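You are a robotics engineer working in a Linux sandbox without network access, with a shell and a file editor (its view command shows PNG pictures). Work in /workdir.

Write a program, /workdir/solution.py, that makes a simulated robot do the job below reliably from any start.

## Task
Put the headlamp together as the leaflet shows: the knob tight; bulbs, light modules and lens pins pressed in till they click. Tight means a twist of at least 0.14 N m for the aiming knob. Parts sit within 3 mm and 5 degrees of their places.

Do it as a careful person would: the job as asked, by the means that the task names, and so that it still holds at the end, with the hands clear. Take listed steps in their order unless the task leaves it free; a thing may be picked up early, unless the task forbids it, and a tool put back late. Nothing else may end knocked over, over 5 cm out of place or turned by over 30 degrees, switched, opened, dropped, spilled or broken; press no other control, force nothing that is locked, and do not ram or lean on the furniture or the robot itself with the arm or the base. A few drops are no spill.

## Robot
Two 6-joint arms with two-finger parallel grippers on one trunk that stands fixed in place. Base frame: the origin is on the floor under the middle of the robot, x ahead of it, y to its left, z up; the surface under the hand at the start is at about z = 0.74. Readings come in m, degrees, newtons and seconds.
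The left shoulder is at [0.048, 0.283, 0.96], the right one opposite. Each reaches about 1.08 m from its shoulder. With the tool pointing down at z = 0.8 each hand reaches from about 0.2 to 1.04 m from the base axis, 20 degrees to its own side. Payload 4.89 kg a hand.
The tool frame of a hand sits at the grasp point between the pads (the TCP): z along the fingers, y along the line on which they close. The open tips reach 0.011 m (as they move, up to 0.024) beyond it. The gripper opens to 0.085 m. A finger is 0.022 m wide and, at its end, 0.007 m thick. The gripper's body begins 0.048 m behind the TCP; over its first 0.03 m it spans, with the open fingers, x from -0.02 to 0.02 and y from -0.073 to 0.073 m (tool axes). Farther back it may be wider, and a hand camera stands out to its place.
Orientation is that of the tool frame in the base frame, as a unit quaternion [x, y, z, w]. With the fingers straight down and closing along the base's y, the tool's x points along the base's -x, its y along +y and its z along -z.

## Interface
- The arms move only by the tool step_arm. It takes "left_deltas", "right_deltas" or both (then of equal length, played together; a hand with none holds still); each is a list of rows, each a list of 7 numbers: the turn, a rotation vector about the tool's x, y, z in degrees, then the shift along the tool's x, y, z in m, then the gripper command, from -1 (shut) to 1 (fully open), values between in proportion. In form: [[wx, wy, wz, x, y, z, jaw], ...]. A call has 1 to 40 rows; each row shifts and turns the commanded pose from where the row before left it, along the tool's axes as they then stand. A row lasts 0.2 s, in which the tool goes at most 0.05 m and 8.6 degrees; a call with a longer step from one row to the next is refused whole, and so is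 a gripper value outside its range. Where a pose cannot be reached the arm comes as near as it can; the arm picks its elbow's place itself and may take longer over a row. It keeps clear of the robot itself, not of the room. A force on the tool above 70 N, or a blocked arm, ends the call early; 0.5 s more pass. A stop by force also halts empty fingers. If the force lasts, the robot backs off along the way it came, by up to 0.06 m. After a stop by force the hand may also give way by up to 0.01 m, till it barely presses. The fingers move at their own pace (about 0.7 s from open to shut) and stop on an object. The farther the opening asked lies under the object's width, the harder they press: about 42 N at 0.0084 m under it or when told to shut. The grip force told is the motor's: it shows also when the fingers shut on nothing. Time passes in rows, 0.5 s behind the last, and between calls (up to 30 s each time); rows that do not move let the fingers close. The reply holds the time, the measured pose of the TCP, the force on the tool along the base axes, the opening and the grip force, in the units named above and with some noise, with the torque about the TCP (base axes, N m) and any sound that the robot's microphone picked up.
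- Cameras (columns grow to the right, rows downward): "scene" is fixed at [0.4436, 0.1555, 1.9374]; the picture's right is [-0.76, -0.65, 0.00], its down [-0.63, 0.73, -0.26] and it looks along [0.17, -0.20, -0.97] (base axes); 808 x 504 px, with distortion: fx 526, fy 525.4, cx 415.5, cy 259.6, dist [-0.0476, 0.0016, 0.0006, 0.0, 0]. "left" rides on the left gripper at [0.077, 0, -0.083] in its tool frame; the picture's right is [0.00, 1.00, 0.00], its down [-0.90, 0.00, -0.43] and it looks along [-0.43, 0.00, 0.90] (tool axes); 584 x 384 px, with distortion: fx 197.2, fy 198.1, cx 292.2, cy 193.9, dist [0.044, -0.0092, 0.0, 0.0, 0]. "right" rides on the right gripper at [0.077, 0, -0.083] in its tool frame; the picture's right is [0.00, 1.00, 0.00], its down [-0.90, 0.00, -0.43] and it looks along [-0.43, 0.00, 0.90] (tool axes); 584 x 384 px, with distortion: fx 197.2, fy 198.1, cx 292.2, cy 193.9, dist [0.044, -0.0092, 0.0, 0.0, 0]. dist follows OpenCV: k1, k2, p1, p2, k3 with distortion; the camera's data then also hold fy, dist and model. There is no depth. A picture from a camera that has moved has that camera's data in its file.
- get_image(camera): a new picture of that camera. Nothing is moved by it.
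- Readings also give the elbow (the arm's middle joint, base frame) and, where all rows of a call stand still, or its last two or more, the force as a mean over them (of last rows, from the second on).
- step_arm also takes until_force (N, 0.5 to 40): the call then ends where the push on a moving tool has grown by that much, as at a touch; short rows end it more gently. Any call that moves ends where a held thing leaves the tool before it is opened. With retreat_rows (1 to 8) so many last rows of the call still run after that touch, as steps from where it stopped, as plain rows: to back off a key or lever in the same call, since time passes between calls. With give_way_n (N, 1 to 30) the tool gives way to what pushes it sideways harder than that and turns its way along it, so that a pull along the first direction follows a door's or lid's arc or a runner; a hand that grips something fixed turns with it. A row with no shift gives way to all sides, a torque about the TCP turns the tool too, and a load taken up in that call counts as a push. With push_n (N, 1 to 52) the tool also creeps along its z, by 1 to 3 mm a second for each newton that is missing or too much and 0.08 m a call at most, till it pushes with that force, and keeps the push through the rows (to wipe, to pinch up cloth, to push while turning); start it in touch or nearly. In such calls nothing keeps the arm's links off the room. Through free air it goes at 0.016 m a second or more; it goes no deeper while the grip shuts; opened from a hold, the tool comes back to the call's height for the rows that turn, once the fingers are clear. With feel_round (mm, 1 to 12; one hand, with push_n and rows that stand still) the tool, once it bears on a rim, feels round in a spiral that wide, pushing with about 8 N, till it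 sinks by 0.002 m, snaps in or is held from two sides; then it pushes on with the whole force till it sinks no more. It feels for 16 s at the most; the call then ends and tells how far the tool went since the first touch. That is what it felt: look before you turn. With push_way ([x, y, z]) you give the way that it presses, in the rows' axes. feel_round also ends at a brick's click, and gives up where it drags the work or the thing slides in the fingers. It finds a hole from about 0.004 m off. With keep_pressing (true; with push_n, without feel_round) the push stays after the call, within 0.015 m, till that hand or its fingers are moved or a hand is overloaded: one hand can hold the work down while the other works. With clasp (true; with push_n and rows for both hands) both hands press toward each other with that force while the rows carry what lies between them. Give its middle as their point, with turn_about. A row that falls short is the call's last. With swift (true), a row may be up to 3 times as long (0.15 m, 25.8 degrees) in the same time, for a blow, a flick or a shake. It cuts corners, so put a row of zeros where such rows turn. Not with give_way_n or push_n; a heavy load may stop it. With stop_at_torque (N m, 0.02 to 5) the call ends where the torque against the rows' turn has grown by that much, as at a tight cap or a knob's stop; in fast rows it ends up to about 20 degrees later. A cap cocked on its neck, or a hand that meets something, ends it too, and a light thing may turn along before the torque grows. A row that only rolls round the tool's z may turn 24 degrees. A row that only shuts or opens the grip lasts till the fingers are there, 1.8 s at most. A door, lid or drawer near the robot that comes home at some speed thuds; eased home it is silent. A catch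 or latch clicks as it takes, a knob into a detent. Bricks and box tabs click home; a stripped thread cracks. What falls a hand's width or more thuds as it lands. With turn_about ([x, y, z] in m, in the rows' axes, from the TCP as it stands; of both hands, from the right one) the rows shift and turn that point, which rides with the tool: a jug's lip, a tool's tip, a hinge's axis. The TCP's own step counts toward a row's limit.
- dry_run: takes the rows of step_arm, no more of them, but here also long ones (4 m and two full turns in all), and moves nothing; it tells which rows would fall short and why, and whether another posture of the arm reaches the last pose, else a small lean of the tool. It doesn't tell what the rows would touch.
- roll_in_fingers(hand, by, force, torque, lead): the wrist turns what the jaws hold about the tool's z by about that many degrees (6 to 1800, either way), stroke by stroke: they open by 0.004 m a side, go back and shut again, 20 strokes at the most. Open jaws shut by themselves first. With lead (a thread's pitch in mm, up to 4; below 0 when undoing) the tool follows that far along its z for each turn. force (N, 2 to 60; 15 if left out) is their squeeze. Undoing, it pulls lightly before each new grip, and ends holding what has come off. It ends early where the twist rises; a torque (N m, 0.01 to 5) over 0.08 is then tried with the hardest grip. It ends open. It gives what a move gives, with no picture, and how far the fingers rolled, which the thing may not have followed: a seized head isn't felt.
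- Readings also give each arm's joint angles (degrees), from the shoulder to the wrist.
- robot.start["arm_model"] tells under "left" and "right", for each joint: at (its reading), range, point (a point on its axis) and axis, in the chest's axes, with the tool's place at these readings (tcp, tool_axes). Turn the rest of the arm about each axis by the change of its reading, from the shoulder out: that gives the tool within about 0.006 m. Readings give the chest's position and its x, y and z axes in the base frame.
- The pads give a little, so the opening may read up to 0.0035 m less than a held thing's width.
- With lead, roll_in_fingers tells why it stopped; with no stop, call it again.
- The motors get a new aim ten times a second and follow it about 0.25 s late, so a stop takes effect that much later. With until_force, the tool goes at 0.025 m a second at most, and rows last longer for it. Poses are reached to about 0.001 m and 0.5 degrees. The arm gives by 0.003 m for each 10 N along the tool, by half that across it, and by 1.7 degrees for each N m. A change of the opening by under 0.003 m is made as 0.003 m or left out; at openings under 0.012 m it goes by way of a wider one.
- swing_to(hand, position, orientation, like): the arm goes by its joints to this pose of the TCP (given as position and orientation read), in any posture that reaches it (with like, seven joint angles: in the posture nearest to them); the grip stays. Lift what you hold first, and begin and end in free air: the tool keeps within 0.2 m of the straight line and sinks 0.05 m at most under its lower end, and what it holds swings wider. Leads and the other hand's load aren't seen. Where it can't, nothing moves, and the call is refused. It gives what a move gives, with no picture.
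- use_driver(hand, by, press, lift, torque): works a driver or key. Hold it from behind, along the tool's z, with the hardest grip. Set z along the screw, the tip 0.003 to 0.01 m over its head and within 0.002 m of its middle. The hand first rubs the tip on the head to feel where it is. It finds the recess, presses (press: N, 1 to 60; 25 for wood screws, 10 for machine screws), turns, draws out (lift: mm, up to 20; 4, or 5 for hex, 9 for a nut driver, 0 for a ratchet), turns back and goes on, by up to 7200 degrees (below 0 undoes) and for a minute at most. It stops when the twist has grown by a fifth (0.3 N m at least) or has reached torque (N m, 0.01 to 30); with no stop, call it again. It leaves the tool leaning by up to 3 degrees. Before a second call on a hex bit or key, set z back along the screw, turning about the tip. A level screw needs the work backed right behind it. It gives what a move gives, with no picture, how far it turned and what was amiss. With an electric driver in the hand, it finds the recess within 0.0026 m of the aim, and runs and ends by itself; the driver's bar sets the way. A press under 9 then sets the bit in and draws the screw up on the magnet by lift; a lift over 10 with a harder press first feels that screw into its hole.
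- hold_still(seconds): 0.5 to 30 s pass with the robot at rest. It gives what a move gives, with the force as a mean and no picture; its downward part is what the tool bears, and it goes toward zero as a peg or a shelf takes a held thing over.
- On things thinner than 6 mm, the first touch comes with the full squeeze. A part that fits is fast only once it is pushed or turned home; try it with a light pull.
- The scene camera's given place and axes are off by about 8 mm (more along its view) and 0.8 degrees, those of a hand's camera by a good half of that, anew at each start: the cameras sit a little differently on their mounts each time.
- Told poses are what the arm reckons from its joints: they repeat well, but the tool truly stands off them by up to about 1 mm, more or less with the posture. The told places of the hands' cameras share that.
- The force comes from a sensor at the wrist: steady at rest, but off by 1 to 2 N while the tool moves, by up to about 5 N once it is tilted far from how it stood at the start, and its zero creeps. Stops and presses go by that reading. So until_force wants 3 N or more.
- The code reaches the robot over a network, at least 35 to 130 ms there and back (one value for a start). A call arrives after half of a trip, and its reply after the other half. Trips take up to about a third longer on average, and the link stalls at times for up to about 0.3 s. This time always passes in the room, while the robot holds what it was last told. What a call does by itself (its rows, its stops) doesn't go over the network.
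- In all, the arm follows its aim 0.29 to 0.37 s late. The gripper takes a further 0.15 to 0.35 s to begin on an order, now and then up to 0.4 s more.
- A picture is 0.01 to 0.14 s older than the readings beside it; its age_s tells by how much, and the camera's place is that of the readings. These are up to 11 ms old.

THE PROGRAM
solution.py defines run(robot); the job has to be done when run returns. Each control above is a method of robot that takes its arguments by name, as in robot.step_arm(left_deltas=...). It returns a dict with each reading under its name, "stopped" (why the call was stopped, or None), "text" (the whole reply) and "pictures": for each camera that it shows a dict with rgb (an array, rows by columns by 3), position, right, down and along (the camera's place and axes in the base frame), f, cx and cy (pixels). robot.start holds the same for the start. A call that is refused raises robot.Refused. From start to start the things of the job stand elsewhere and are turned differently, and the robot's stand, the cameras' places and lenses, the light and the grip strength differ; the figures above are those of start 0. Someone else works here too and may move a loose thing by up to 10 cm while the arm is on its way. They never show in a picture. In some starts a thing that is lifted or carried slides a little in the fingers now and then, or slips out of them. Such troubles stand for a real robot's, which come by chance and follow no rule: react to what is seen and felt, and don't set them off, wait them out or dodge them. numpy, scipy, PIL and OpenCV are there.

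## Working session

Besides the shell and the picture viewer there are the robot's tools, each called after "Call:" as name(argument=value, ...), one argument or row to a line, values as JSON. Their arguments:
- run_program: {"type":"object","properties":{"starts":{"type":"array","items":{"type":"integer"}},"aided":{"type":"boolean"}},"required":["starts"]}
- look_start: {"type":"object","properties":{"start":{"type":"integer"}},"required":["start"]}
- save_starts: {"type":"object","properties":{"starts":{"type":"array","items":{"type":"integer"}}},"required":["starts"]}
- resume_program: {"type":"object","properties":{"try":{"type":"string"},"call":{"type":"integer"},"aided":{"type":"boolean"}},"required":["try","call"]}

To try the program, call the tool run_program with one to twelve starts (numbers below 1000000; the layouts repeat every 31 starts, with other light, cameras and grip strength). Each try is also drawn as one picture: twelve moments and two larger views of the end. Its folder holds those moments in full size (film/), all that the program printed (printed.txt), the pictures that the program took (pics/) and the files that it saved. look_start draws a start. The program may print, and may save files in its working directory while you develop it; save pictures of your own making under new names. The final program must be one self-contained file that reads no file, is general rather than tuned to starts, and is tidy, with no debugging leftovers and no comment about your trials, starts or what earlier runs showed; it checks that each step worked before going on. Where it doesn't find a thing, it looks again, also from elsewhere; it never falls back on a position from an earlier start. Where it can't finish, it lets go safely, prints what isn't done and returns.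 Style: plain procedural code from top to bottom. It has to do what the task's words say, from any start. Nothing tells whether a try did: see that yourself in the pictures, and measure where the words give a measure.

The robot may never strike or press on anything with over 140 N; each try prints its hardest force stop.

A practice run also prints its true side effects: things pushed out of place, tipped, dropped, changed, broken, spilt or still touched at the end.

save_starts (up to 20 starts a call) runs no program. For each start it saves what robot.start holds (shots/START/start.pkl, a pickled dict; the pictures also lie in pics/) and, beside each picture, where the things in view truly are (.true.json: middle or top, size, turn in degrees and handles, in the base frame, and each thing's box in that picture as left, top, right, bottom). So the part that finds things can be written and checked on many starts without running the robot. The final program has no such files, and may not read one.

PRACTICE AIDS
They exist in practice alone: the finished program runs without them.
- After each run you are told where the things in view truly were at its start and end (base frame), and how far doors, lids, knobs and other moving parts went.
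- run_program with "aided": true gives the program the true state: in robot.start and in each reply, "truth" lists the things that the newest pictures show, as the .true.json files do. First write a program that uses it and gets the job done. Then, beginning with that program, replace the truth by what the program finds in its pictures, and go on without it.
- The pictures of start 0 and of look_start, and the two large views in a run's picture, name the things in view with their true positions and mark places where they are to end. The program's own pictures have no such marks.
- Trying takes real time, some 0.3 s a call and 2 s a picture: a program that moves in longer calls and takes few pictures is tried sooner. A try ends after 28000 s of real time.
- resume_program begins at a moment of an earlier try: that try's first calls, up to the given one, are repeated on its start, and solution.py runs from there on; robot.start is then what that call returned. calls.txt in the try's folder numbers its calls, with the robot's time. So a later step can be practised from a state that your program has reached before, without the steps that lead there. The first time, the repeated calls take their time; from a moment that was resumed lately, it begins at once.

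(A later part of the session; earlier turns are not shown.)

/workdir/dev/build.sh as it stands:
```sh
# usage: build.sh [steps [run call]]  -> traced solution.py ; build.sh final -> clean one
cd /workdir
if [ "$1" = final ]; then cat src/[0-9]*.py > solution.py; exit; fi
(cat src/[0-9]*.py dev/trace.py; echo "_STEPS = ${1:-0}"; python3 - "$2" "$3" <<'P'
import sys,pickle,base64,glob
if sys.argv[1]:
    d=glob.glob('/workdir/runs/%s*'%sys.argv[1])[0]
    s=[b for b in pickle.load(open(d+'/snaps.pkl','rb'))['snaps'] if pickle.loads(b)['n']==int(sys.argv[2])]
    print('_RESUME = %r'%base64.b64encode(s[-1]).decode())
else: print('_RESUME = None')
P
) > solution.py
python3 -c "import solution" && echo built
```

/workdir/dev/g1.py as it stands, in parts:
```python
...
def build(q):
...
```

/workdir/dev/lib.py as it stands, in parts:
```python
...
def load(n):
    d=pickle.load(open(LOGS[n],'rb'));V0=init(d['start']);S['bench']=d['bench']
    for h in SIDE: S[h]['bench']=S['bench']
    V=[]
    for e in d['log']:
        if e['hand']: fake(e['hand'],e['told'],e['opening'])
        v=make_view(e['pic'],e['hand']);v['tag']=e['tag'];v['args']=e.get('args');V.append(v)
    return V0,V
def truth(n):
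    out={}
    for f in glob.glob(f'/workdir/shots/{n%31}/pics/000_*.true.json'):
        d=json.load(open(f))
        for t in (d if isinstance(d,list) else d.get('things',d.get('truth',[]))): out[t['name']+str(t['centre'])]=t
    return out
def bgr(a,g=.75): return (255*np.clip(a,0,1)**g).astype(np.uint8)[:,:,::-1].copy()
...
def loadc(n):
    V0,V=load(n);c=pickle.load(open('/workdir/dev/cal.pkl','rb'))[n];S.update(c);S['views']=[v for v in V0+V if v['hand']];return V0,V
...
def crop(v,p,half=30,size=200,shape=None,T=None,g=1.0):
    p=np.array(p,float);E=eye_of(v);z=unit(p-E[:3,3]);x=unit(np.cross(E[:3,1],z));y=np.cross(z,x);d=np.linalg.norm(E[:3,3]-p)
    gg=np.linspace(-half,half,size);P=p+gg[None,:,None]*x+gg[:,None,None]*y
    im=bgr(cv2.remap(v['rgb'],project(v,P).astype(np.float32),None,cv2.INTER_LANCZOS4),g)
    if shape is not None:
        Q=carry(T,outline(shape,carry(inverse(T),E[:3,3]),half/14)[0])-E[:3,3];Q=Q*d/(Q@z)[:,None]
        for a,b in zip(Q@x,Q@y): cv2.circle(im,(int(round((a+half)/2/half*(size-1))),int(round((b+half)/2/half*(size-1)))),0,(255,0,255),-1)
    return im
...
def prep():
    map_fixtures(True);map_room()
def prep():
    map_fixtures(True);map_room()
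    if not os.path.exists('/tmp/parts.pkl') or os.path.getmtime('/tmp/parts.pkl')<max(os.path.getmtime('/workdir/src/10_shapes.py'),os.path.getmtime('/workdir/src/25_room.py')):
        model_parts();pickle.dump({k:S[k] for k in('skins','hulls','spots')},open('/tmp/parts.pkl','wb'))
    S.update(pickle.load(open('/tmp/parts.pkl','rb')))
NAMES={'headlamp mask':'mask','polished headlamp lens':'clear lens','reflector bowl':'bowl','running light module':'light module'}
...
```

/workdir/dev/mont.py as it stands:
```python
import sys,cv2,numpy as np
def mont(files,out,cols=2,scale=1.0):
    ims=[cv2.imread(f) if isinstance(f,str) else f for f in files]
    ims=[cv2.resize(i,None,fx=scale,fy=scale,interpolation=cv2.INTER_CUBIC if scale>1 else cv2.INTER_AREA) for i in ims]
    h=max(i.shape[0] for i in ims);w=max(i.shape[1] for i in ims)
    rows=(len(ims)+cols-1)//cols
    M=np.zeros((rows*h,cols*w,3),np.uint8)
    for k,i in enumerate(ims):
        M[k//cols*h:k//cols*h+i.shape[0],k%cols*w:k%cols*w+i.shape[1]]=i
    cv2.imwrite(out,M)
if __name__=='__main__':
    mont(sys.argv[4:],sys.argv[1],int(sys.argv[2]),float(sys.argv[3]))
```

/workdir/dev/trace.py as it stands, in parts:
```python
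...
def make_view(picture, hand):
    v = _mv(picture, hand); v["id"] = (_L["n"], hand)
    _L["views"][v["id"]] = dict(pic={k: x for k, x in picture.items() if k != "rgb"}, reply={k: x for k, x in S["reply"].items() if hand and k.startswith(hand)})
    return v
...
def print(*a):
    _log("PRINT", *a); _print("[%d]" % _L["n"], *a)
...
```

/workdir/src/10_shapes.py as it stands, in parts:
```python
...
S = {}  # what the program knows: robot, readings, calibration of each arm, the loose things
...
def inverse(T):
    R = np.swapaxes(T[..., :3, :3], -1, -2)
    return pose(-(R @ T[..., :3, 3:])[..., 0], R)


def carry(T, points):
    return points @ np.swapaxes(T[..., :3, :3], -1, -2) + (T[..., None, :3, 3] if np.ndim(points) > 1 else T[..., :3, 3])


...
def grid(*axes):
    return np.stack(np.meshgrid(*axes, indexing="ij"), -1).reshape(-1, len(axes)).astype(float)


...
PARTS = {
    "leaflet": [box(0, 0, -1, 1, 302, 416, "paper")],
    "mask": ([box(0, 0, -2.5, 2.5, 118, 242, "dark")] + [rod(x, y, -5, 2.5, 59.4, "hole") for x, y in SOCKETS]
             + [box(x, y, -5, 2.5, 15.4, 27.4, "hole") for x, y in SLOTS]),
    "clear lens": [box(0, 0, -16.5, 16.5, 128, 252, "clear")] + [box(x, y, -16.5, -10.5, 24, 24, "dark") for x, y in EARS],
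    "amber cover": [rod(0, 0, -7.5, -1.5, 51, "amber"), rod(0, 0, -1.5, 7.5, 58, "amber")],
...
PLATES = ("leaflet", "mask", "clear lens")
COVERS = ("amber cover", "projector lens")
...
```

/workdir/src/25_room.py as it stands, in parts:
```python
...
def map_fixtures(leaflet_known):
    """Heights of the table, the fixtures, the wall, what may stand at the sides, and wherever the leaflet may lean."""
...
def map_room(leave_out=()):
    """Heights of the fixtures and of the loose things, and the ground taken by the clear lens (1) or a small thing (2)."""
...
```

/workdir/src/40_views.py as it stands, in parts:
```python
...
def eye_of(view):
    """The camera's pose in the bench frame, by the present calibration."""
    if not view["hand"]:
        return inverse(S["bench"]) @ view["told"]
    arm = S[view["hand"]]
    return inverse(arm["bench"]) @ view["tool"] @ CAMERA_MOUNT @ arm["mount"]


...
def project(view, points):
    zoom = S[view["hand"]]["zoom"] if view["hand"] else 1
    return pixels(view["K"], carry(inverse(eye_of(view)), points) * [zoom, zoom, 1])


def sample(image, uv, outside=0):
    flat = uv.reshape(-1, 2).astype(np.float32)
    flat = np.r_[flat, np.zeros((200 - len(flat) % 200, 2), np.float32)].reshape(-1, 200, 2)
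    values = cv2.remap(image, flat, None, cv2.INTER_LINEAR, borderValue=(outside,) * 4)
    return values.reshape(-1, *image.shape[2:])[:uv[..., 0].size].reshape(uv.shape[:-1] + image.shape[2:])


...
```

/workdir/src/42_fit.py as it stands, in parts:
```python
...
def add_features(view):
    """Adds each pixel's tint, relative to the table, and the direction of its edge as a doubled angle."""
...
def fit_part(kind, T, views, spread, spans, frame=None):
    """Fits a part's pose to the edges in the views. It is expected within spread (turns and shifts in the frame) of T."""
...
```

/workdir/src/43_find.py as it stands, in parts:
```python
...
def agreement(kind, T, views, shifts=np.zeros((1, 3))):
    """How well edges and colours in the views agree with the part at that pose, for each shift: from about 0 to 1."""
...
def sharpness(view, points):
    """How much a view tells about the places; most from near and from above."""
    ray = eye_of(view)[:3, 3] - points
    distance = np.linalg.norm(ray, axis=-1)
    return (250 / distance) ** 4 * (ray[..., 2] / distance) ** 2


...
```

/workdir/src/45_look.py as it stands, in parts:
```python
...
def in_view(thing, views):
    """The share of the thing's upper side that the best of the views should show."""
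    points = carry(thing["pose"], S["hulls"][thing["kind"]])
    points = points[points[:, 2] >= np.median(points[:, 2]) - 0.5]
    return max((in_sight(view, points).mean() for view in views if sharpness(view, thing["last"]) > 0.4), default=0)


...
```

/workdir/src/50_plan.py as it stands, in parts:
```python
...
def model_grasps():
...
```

```bash
cd /workdir
cat > dev/rep.py <<'EOF'
exec(open('/workdir/dev/lib.py').read())
_R={}
def run(name):
    d=glob.glob('/workdir/runs/%s*'%name)[0];x=pickle.load(open(d+'/snaps.pkl','rb'));_R.clear();_R.update(dir=d,views=x['views'],snaps=[pickle.loads(b) for b in x['snaps']],cache={})
    if 'skins' not in S or 'grasps' not in S:
        S['things']=[];prep();model_grasps()
    return _R['snaps']
def getview(i):
    if isinstance(i,int): i=[k for k in _R['views'] if k[0]==i][0]
    if i not in _R['cache']:
        m=_R['views'][i];keep=S.get('reply');S['reply']=m['reply']
        v=make_view(m['pic']|{'rgb':cv2.imread('%s/pics/%03d_%s.png'%(_R['dir'],i[0],i[1] or 'scene'))[:,:,::-1]},i[1]);v['id']=i;S['reply']=keep
        add_features(v);_R['cache'][i]=v
    return _R['cache'][i]
def _heavy(x):
    if isinstance(x,tuple) and len(x)==2 and isinstance(x[0],str) and x[0]=='VIEW': return getview(x[1]) if x[1] in _R['views'] else None
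    if isinstance(x,tuple) and len(x)==2 and isinstance(x[0],str) and x[0]=='THING': return S['things'][x[1]]
    if isinstance(x,dict): return {k:_heavy(v) for k,v in x.items()}
    if isinstance(x,(list,tuple)): return type(x)(_heavy(v) for v in x)
    return x
def at(n,name=None,k=0):
    import copy
    s=copy.deepcopy([s for s in _R['snaps'] if s['n']==n and name in(None,s['name'])][k]);S.update(s['state']);_R['truth']=s['truth']
    map_fixtures(True);map_room()
    for t in S['things']: t['views']=[v for v in _heavy(t['views']) if v is not None]
    return _heavy(s['args'])
def tru(hand='right'): return [(NAMES.get(t['name'],t['name']),carry(inverse(S[hand]['bench']),np.array(t['centre'])*1000.),t.get('tilt')) for t in _R['truth']]
def show(ims,cols=None,sc=1): mont(ims,'/workdir/view/a.png',cols or len(ims),sc)
def thingcrop(v,kind,T,half=None,size=240,g=1.0):
    half=half or (150 if kind in PLATES else 45 if kind in COVERS+('bowl',) else 30)
    return np.vstack([crop(v,T[:3,3],half,size,g=g),crop(v,T[:3,3],half,size,PARTS[kind],T,g=g)])
EOF
cat > /tmp/a.py <<'EOF'
exec(open('/workdir/dev/rep.py').read())
run('016_start5');ims=[]
for n in (37,47,53,59,65):
    th=at(n,'pick')[0];map_room([th]);v=getview(n+2)
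    f=fit_part('knob',th['pose'],[v]+th['views'],[0.3,0.3,3,2,2,0.3],(3,2,1.5))
    print(n,in_view(th,[v]),agreement('knob',f,[v]),agreement('knob',th['pose'],[v]),sample(v['tint'],project(v,th['pose'][:3,3]+np.array([[8,0,10.],[0,8,10],[30,0,-10]]))))
    ims.append(thingcrop(v,'knob',th['pose'],45))
th=at(108,'review')[1]
ims+=[thingcrop(getview(i),'white bulb',th['pose'],60) for i in (106,108)]
show(ims)
EOF
python3 /tmp/a.py;  cut -c1-250 runs/016_start5/trace.txt | awk '$1>=78 && $1<=116' | head -70
```

```text
  78  174.6  196   . r 1 -> [  -0.2 -147.2  105.8] lean 0.3 w25.6 F [-0.1 -0.3 -0.4] 
  78  174.6  196   > descend [   0.  -147.2   85.2]
  79  177.5  199    . r {'right_deltas': 13, 'until_force': 4.5} -> [   0.3 -146.8   89. ] lean 0.3 w25.6 F [ 0.3  0.  -0.6] stopped in row 12 (right hand): the force on the tool changed by as much as was asked; the commanded pose now lies on the row
  79  177.5  199   < descend True 3.8
  80  181.7  205   . r {'right_deltas': 2, 'push_n': 6, 'feel_round': 3} -> [   0.1 -146.7   85.3] lean 0.0 w25.2 F [ 0.7 -0.1  1.2] stopped in row 2 (right hand): it sank and bears again, or is held from two sides; the commanded pose is now the meas
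  81  183.0  207   . r 1 -> [  -0.  -146.7   85.3] lean 0.0 w32.8 F [ 0.1 -0.5  0.4] 
  82  183.9  208   . r 1 -> [   0.1 -146.8   90.3] lean 0.0 w32.8 F [-0.1 -0.4 -0.2] 
  83  214.5  247   . r {'by': 360, 'force': 15, 'torque': 0.2, 'lead': 0.3} -> [   0.1 -147.    90.2] lean 0.3 w37.7 F [0.1 0.  0. ]  fingers rolled: 360.0
  84  215.4  248   . r 1 -> [   0.1 -147.    90.2] lean 0.4 w37.7 F [-0.1 -0.1 -0.1] 
  85  216.4  249   . r 1 -> [   0.1 -147.    90.2] lean 0.3 w37.7 F [ 0.2 -0.1  0.2] 
  86  246.0  282   . r {'by': 360, 'force': 15, 'torque': 0.2, 'lead': 0.3} -> [  -0.  -146.1   89.6] lean 0.2 w37.7 F [-0.1  0.2  0. ]  fingers rolled: 360.0
  87  246.9  283   . r 1 -> [   0.2 -146.8   90.4] lean 0.3 w37.7 F [-0.3  0.  -0.1] 
  88  247.8  284   . r 1 -> [   0.2 -146.7   90.4] lean 0.3 w37.7 F [ 0.2  0.1 -0.3] 
  89  277.1  317   . r {'by': 360, 'force': 15, 'torque': 0.2, 'lead': 0.3} -> [   0.3 -146.2   89.5] lean 0.6 w37.7 F [-0.2 -0.2  0.1]  fingers rolled: 360.0
  90  278.0  318   . r 1 -> [   0.4 -147.4   90.8] lean 0.1 w37.7 F [ 0.3 -0.6 -0.1] 
  91  278.9  319   . r 1 -> [  -0.5 -146.5   90. ] lean 0.2 w37.7 F [-0.3  0.2 -0.1] 
  92  307.9  338   . r {'by': 360, 'force': 15, 'torque': 0.2, 'lead': 0.3} -> [   0.2 -146.3   89.7] lean 0.5 w37.7 F [-0.4 -0.2 -0.1]  fingers rolled: 360.0
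  93  308.9  339   . r 1 -> [   0.2 -146.3   89.8] lean 0.2 w37.7 F [0.1 0.  0.2] 
  94  309.8  339   . r 1 -> [  -0.6 -147.4   90.7] lean 0.2 w37.7 F [-0.1  0.1 -0.2] 
  95  338.8  364   . r {'by': 360, 'force': 15, 'torque': 0.2, 'lead': 0.3} -> [   0.1 -146.3   90. ] lean 0.5 w37.7 F [0.  0.  0.2]  fingers rolled: 360.0
  96  339.7  365   . r 1 -> [   0.3 -147.6   90.8] lean 0.1 w37.7 F [-0.3  0.3 -0.2] 
  97  340.6  366   . r 1 -> [   0.1 -146.6   89.9] lean 0.1 w37.7 F [-0.3 -0.5 -0.3] 
  98  378.5  400   . r {'by': 360, 'force': 15, 'torque': 0.2, 'lead': 0.3} -> [   0.2 -146.5   89.8] lean 0.6 w37.2 F [-0.8  0.1 -0.3] the twist at the wrist rose to the torque asked for fingers rolled: 302.0
  99  380.4  401   . r 6 -> [   0.2 -146.3  134.7] lean 0.6 w37.2 F [-0.4 -0.9 -0.1] 
  99  380.4  401  < put True knob#0 [   0.  -146.5   67.1] t0 y-81 s0.76 
  99  380.4  401  > inspect 
 100  382.0  402   . r 4 -> [  54.4 -161.8  139.9] lean 0.4 w85.3 F [-0.2  0.2 -0.1] 
 101  382.0  403   * picture right
 102  384.2  404   . r 7 -> [  -0.1 -146.1  158.8] lean 35.2 w85.3 F [ 1.5 -1.5  0.9] 
 103  384.2  405   * picture right
 103  384.2  405  < inspect True knob#0 [   0. -147.   60.] t0 y0 s0.76 
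 103  384.2  405 < do_step True
 103  384.2  405 > do_step white bulb [17. 74. 36.]
 104  389.1  408  . r 20 -> [-325.9 -777.8  314.5] lean 0.2 w85.3 F [-0.2 -0.2  0.2] 
 105  393.4  410  . l 17 -> [244.2 553.7  89. ] lean 0.3 w85.3 F [-0.3 -0.4  0. ] 
 106  393.4  411  * picture left
 107  397.5  413  . l 16 -> [194.8 582.3 107. ] lean 34.8 w85.3 F [0.  0.7 0.8] 
 108  397.5  414  * picture left
 108  397.5  414  > review white bulb#1 [195.4 582.1   8.8] t96 y2 s0.49 <err [428.6 219.    0.8] tilt 96>
 108  397.5  414   > search 2 views [ 25.4 365.4 412.1 752.1]
 108  397.5  417   < search 
 108  397.5  417  < review white bulb#1 [361.3 591.9   9. ] t100 y17 s0.46 <err [415.4 437.7  -1. ] tilt 104>
 109  402.9  420  . l 6 -> [342.6 572.3 135.5] lean 34.9 w85.3 F [-0.5  0.1  0.5] 
 110  402.9  421  * picture left
 111  405.8  423  . l 10 -> [335.1 599.2 136.8] lean 35.1 w85.3 F [ 0.3  0.2 -1.2] 
 112  405.8  423  * picture left
 112  405.8  423  > review white bulb#1 [361.3 591.9   9. ] t100 y17 s0.46 <err [415.4 437.7  -1. ] tilt 104>
 112  405.8  424   > search 2 views [191.3 531.3 421.9 761.9]
 112  405.8  431   < search 
 112  405.8  431  < review white bulb#1 [425.5 451.6   9.9] t69 y123 s0.35 <err [479.7 297.4  -0. ] tilt 104>
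 113  417.3  437  . l 16 -> [-179.1  349.2   87.8] lean 0.3 w85.3 F [0.2 0.2 0.6] 
 114  417.3  438  * picture left
 115  419.5  439  . l 7 -> [-232.9  363.1  107.3] lean 34.7 w85.3 F [ 0.7  0.1 -0.8] 
 116  419.5  440  * picture left
 116  419.5  440  > review white bulb#2 [-233.1  363.2    8.8] t96 y-42 s0.44 <err [0.1 0.2 0.8] tilt 96>
 116  419.5  441  < review white bulb#2 [-233.4  363.8    8.7] t96 y-41 s0.51 <err [-0.2  0.8  0.7] tilt 96>
 116  419.5  441  > next_move white bulb#2 [-233.4  363.8    8.7] t96 y-41 s0.51 <err [-0.2  0.8  0.7] tilt 96>
 116  419.5  445  ! next_move the white bulb cannot be taken where it lies
 116  419.5  445  PRINT white bulb: the white bulb cannot be taken where it lies
 116  419.5  445  > next_move white bulb#2 [-233.4  363.8    8.7] t96 y-41 s0.51 <err [-0.2  0.8  0.7] tilt 96>
 116  419.5  449  ! next_move the white bulb cannot be taken where it lies
 116  419.5  449  PRINT white bulb: the white bulb cannot be taken where it lies
 116  419.5  449  > next_move white bulb#2 [-233.4  363.8    8.7] t96 y-41 s0.51 <err [-0.2  0.8  0.7] tilt 96>
 116  419.5  454  ! next_move the white bulb cannot be taken where it lies
 116  419.5  454  PRINT white bulb: the white bulb cannot be taken where it lies
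 116  419.5  454  > next_move white bulb#2 [-233.4  363.8    8.7] t96 y-41 s0.51 <err [-0.2  0.8  0.7] tilt 96>
 116  419.5  458  ! next_move the white bulb cannot be taken where it lies
 116  419.5  458  PRINT white bulb: the white bulb cannot be taken where it lies
 116  419.5  458  > next_move white bulb#2 [-233.4  363.8    8.7] t96 y-41 s0.51 <err [-0.2  0.8  0.7] tilt 96>
 116  419.5  463  ! next_move the white bulb cannot be taken where it lies[ WARN:0@1.022] global loadsave.cpp:275 findDecoder imread_('/workdir/runs/016_start5/pics/035_right.png'): can't open/read file: check file path/integrity
Traceback (most recent call last):
  File "/tmp/a.py", line 4, in <module>
    th=at(n,'pick')[0];map_room([th]);v=getview(n+2)
       ~~^^^^^^^^^^
  File "<string>", line 25, in at
  File "<string>", line 19, in _heavy
  File "<string>", line 19, in <genexpr>
  File "<string>", line 16, in _heavy
  File "<string>", line 12, in getview
TypeError: 'NoneType' object is not subscriptable
```

View /workdir/view/a.png

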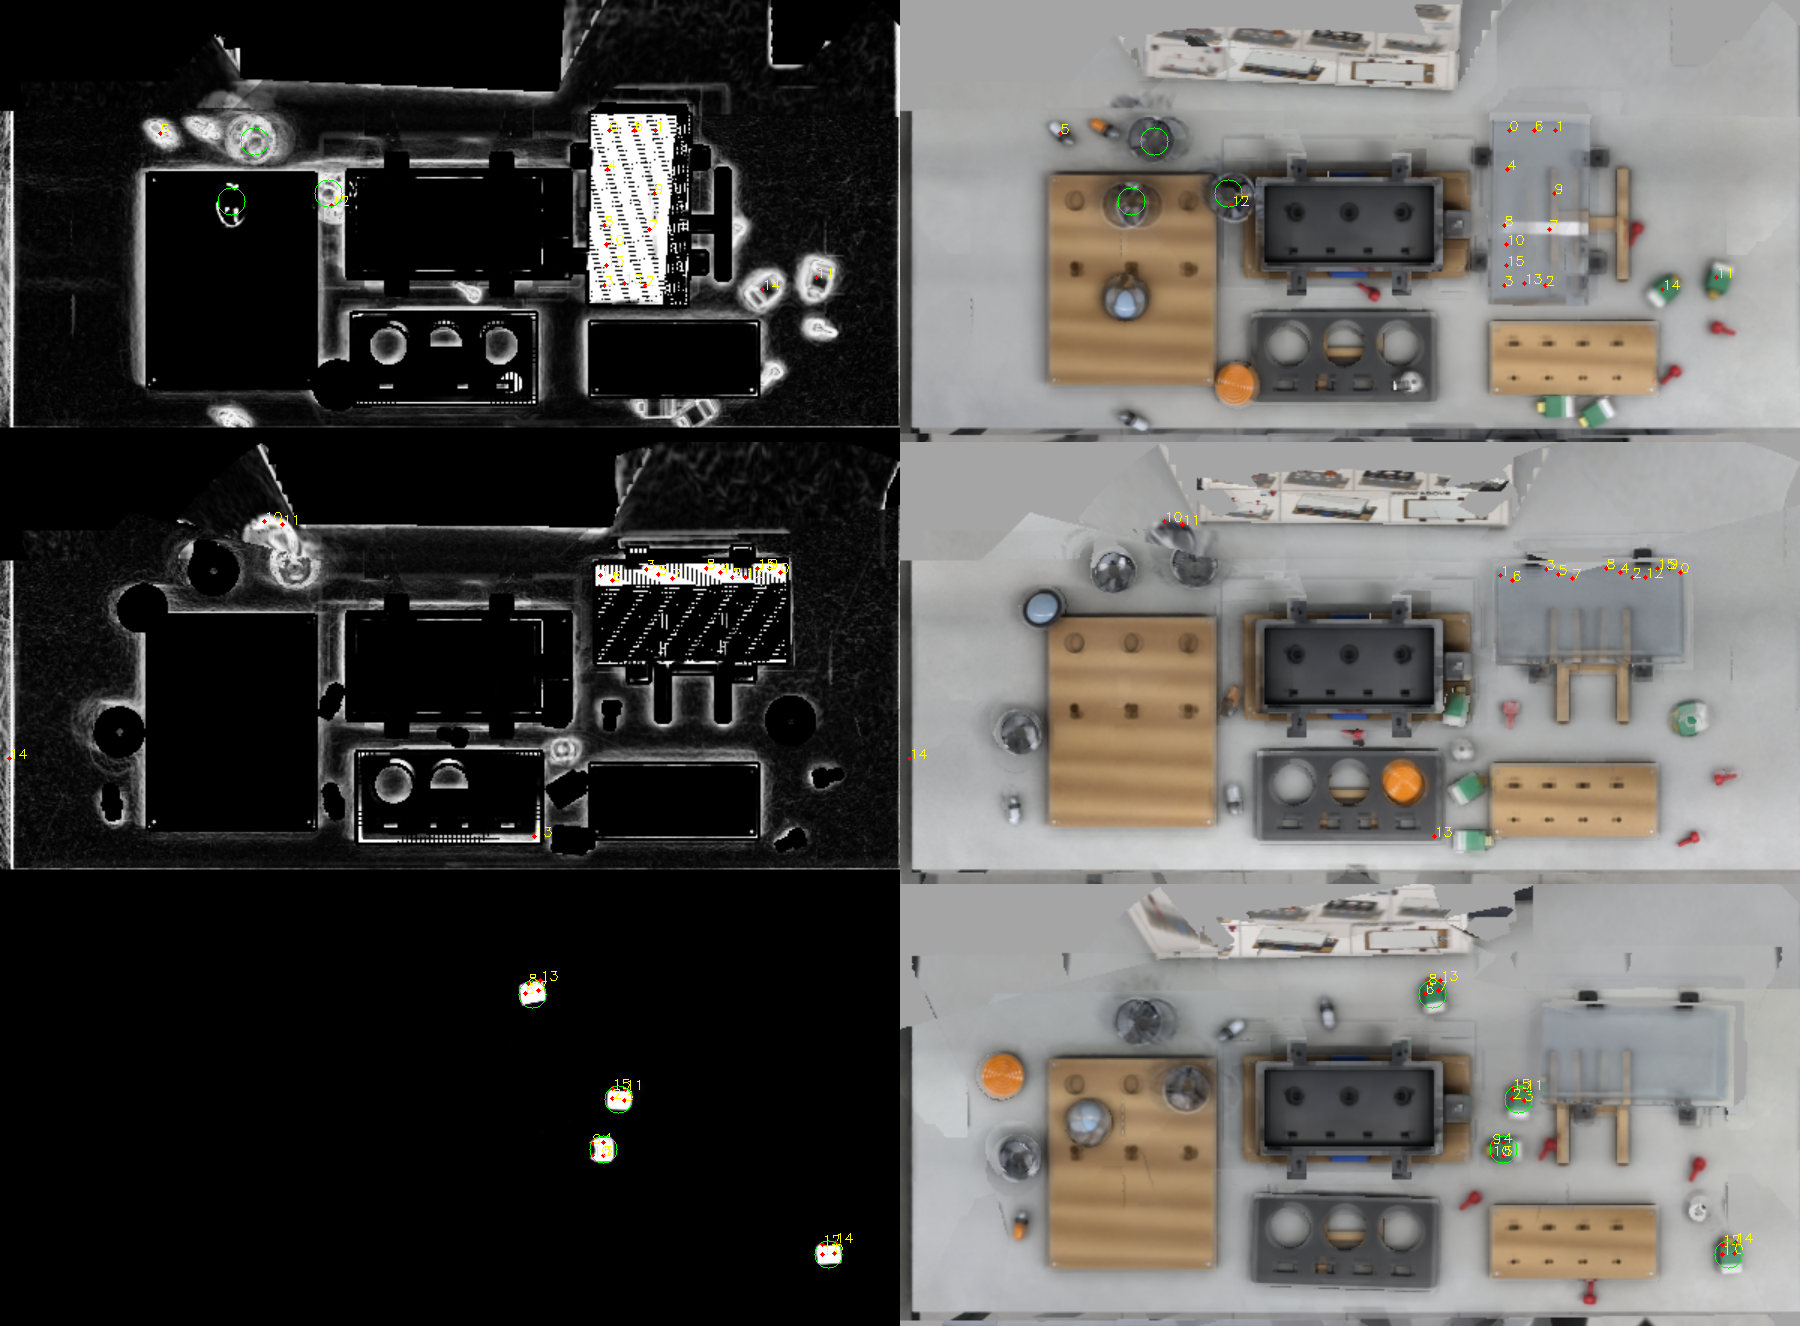

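```bash
cd /workdir; ls runs/016_start5/pics | grep png | head -30 | tr '\n' ' '; grep -n get_image runs/016_start5/calls.txt | head -5
```

```text
000_left.png 000_right.png 000_scene.png 004_right.png 007_right.png 009_right.png 012_right.png 014_right.png 017_right.png 021_left.png 024_left.png 026_left.png 029_left.png 031_left.png 034_left.png 037_left.png 042_right.png 045_right.png 048_right.png 050_right.png 052_right.png 055_right.png 057_right.png 059_right.png 062_right.png 064_right.png 066_right.png 069_right.png 071_right.png 073_right.png 3:3 9.8 s get_image
5:5 14.3 s get_image
7:7 18.7 s get_image
9:9 21.6 s get_image
11:11 25.2 s get_image
```

```bash
cd /workdir; python3 - <<'EOF'
p='/workdir/dev/rep.py';s=open(p).read()
s=s.replace("""    if 'skins' not in S""","""    fs=[f for f in sorted(glob.glob(d+'/pics/*.png'),key=lambda f:int(f.split('/')[-1].split('_')[0])) if '/000_' not in f];ids=sorted(k for k in _R['views'] if k[0])
    _R['files']=dict(zip(ids[::-1],fs[::-1]))|{k:'%s/pics/000_%s.png'%(d,k[1] or 'scene') for k in _R['views'] if not k[0]}
    if 'skins' not in S""").replace("cv2.imread('%s/pics/%03d_%s.png'%(_R['dir'],i[0],i[1] or 'scene'))","cv2.imread(_R['files'][i])")
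open(p,'w').write(s)
EOF
python3 /tmp/a.py
```

```text
37 1.0 [0.03] [0.03] [[ 0.01  0.01 -0.19]
 [ 0.01 -0.   -0.1 ]
 [ 0.01 -0.01 -0.06]]
47 1.0 [0.45] [0.44] [[-0.02 -0.01 -0.06]
 [-0.01 -0.   -0.07]
 [ 0.44 -0.24 -1.43]]
53 1.0 [0.35] [0.35] [[-0.02 -0.01 -0.1 ]
 [-0.01 -0.01 -0.1 ]
 [ 0.48 -0.24 -1.51]]
59 1.0 [0.33] [0.34] [[-0.02  0.   -0.1 ]
 [-0.02  0.   -0.1 ]
 [ 0.45 -0.22 -1.55]]
65 1.0 [0.43] [0.43] [[-0.02 -0.01 -0.06]
 [-0.02 -0.01 -0.07]
 [ 0.43 -0.24 -1.51]]
```

View /workdir/view/a.png

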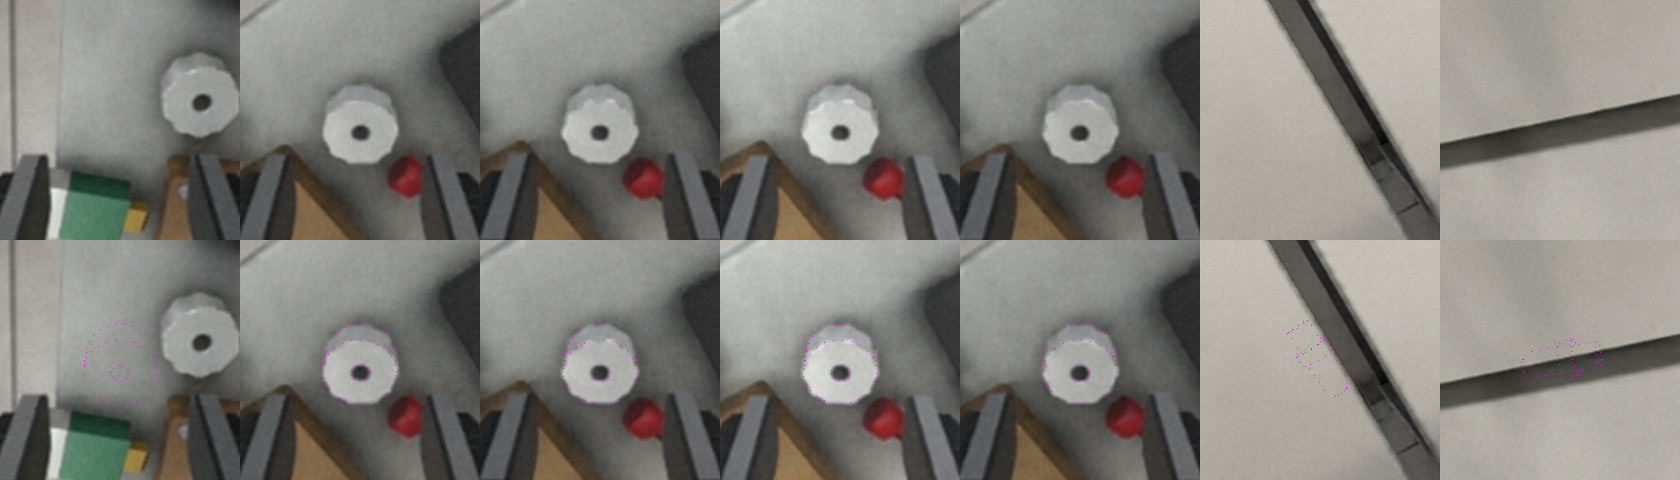

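```bash
cd /workdir; cat > /tmp/a.py <<'EOF'
exec(open('/workdir/dev/lib.py').read())
B=pickle.load(open('/workdir/dev/bench.pkl','rb'));print(type(B),len(B))
P=[]
for n in range(31):
    b=B[n]; b=b if isinstance(b,np.ndarray) else b[-1]
    for t in truth(n).values(): P.append((n,t['name'],*carry(inverse(b),np.array(t['centre'])*1000.),t['tilt']))
A=np.array([p[2:] for p in P]);print(np.percentile(A[:,0],[0,1,5,95,99,100]),np.percentile(A[:,1],[0,1,5,95,99,100]))
import collections
for k in sorted(set(p[1] for p in P)): print(k,sorted(collections.Counter(int(round(p[5]/5)*5) for p in P if p[1]==k).items()),'z',sorted(collections.Counter(int(round(p[4]/4)*4) for p in P if p[1]==k).items()))
ims=[]
for n in (0,9,22,30):
    V0,V=loadc(n);prep()
    for v in S['views']: add_features(v)
    xs,ys=np.arange(480,-380,-4),np.arange(760,-760,-4);pts=grid(xs,ys,[0]);s=np.zeros((len(pts),3));w=np.full(len(pts),1e-9)
    for v in V0+V:
        if not v['hand'] and v.get('tag')!='scene': continue
        k=sample(v['free'],project(v,pts))*(carry(inverse(eye_of(v)),pts)[:,2]>30)*sharpness(v,pts);s+=k[:,None]*sample(v['rgb'],project(v,pts));w+=k
    im=bgr((s/w[:,None]).reshape(len(xs),len(ys),3));cv2.rectangle(im,(40,15),(340,188),(0,0,255));ims.append(im)
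mont(ims,'/workdir/view/a.png',2,1.6)
EOF
python3 /tmp/a.py
```

```text
<class 'dict'> 34
[-280.   -265.15 -249.25  131.64  189.15  205.  ] [-567.   -511.86 -465.85  448.36  467.05  496.06]
amber bulb [(95, 30), (105, 1)] z [(8, 30), (16, 1)]
amber cover [(0, 23), (5, 1), (15, 1), (25, 4), (30, 2)] z [(8, 8), (12, 1), (16, 6), (24, 7), (28, 8), (32, 1)]
headlamp mask [(0, 27), (5, 3), (10, 1)] z [(16, 30), (24, 1)]
lens pin [(10, 1), (75, 4), (90, 57)] z [(8, 61), (20, 1)]
polished headlamp lens [(0, 10), (5, 21)] z [(20, 2), (24, 19), (28, 3), (32, 7)]
projector lens [(0, 20), (5, 3), (10, 1), (15, 1), (25, 4), (30, 2)] z [(12, 5), (20, 3), (24, 8), (32, 15)]
reflector bowl [(0, 82), (5, 4), (15, 1), (55, 5), (60, 1)] z [(16, 75), (20, 11), (32, 7)]
running light module [(0, 1), (80, 2), (90, 114), (95, 3), (100, 1), (105, 2), (110, 1)] z [(8, 111), (12, 5), (16, 6), (20, 1), (32, 1)]
white bulb [(0, 1), (95, 60), (105, 1)] z [(8, 58), (16, 3), (24, 1)]
```

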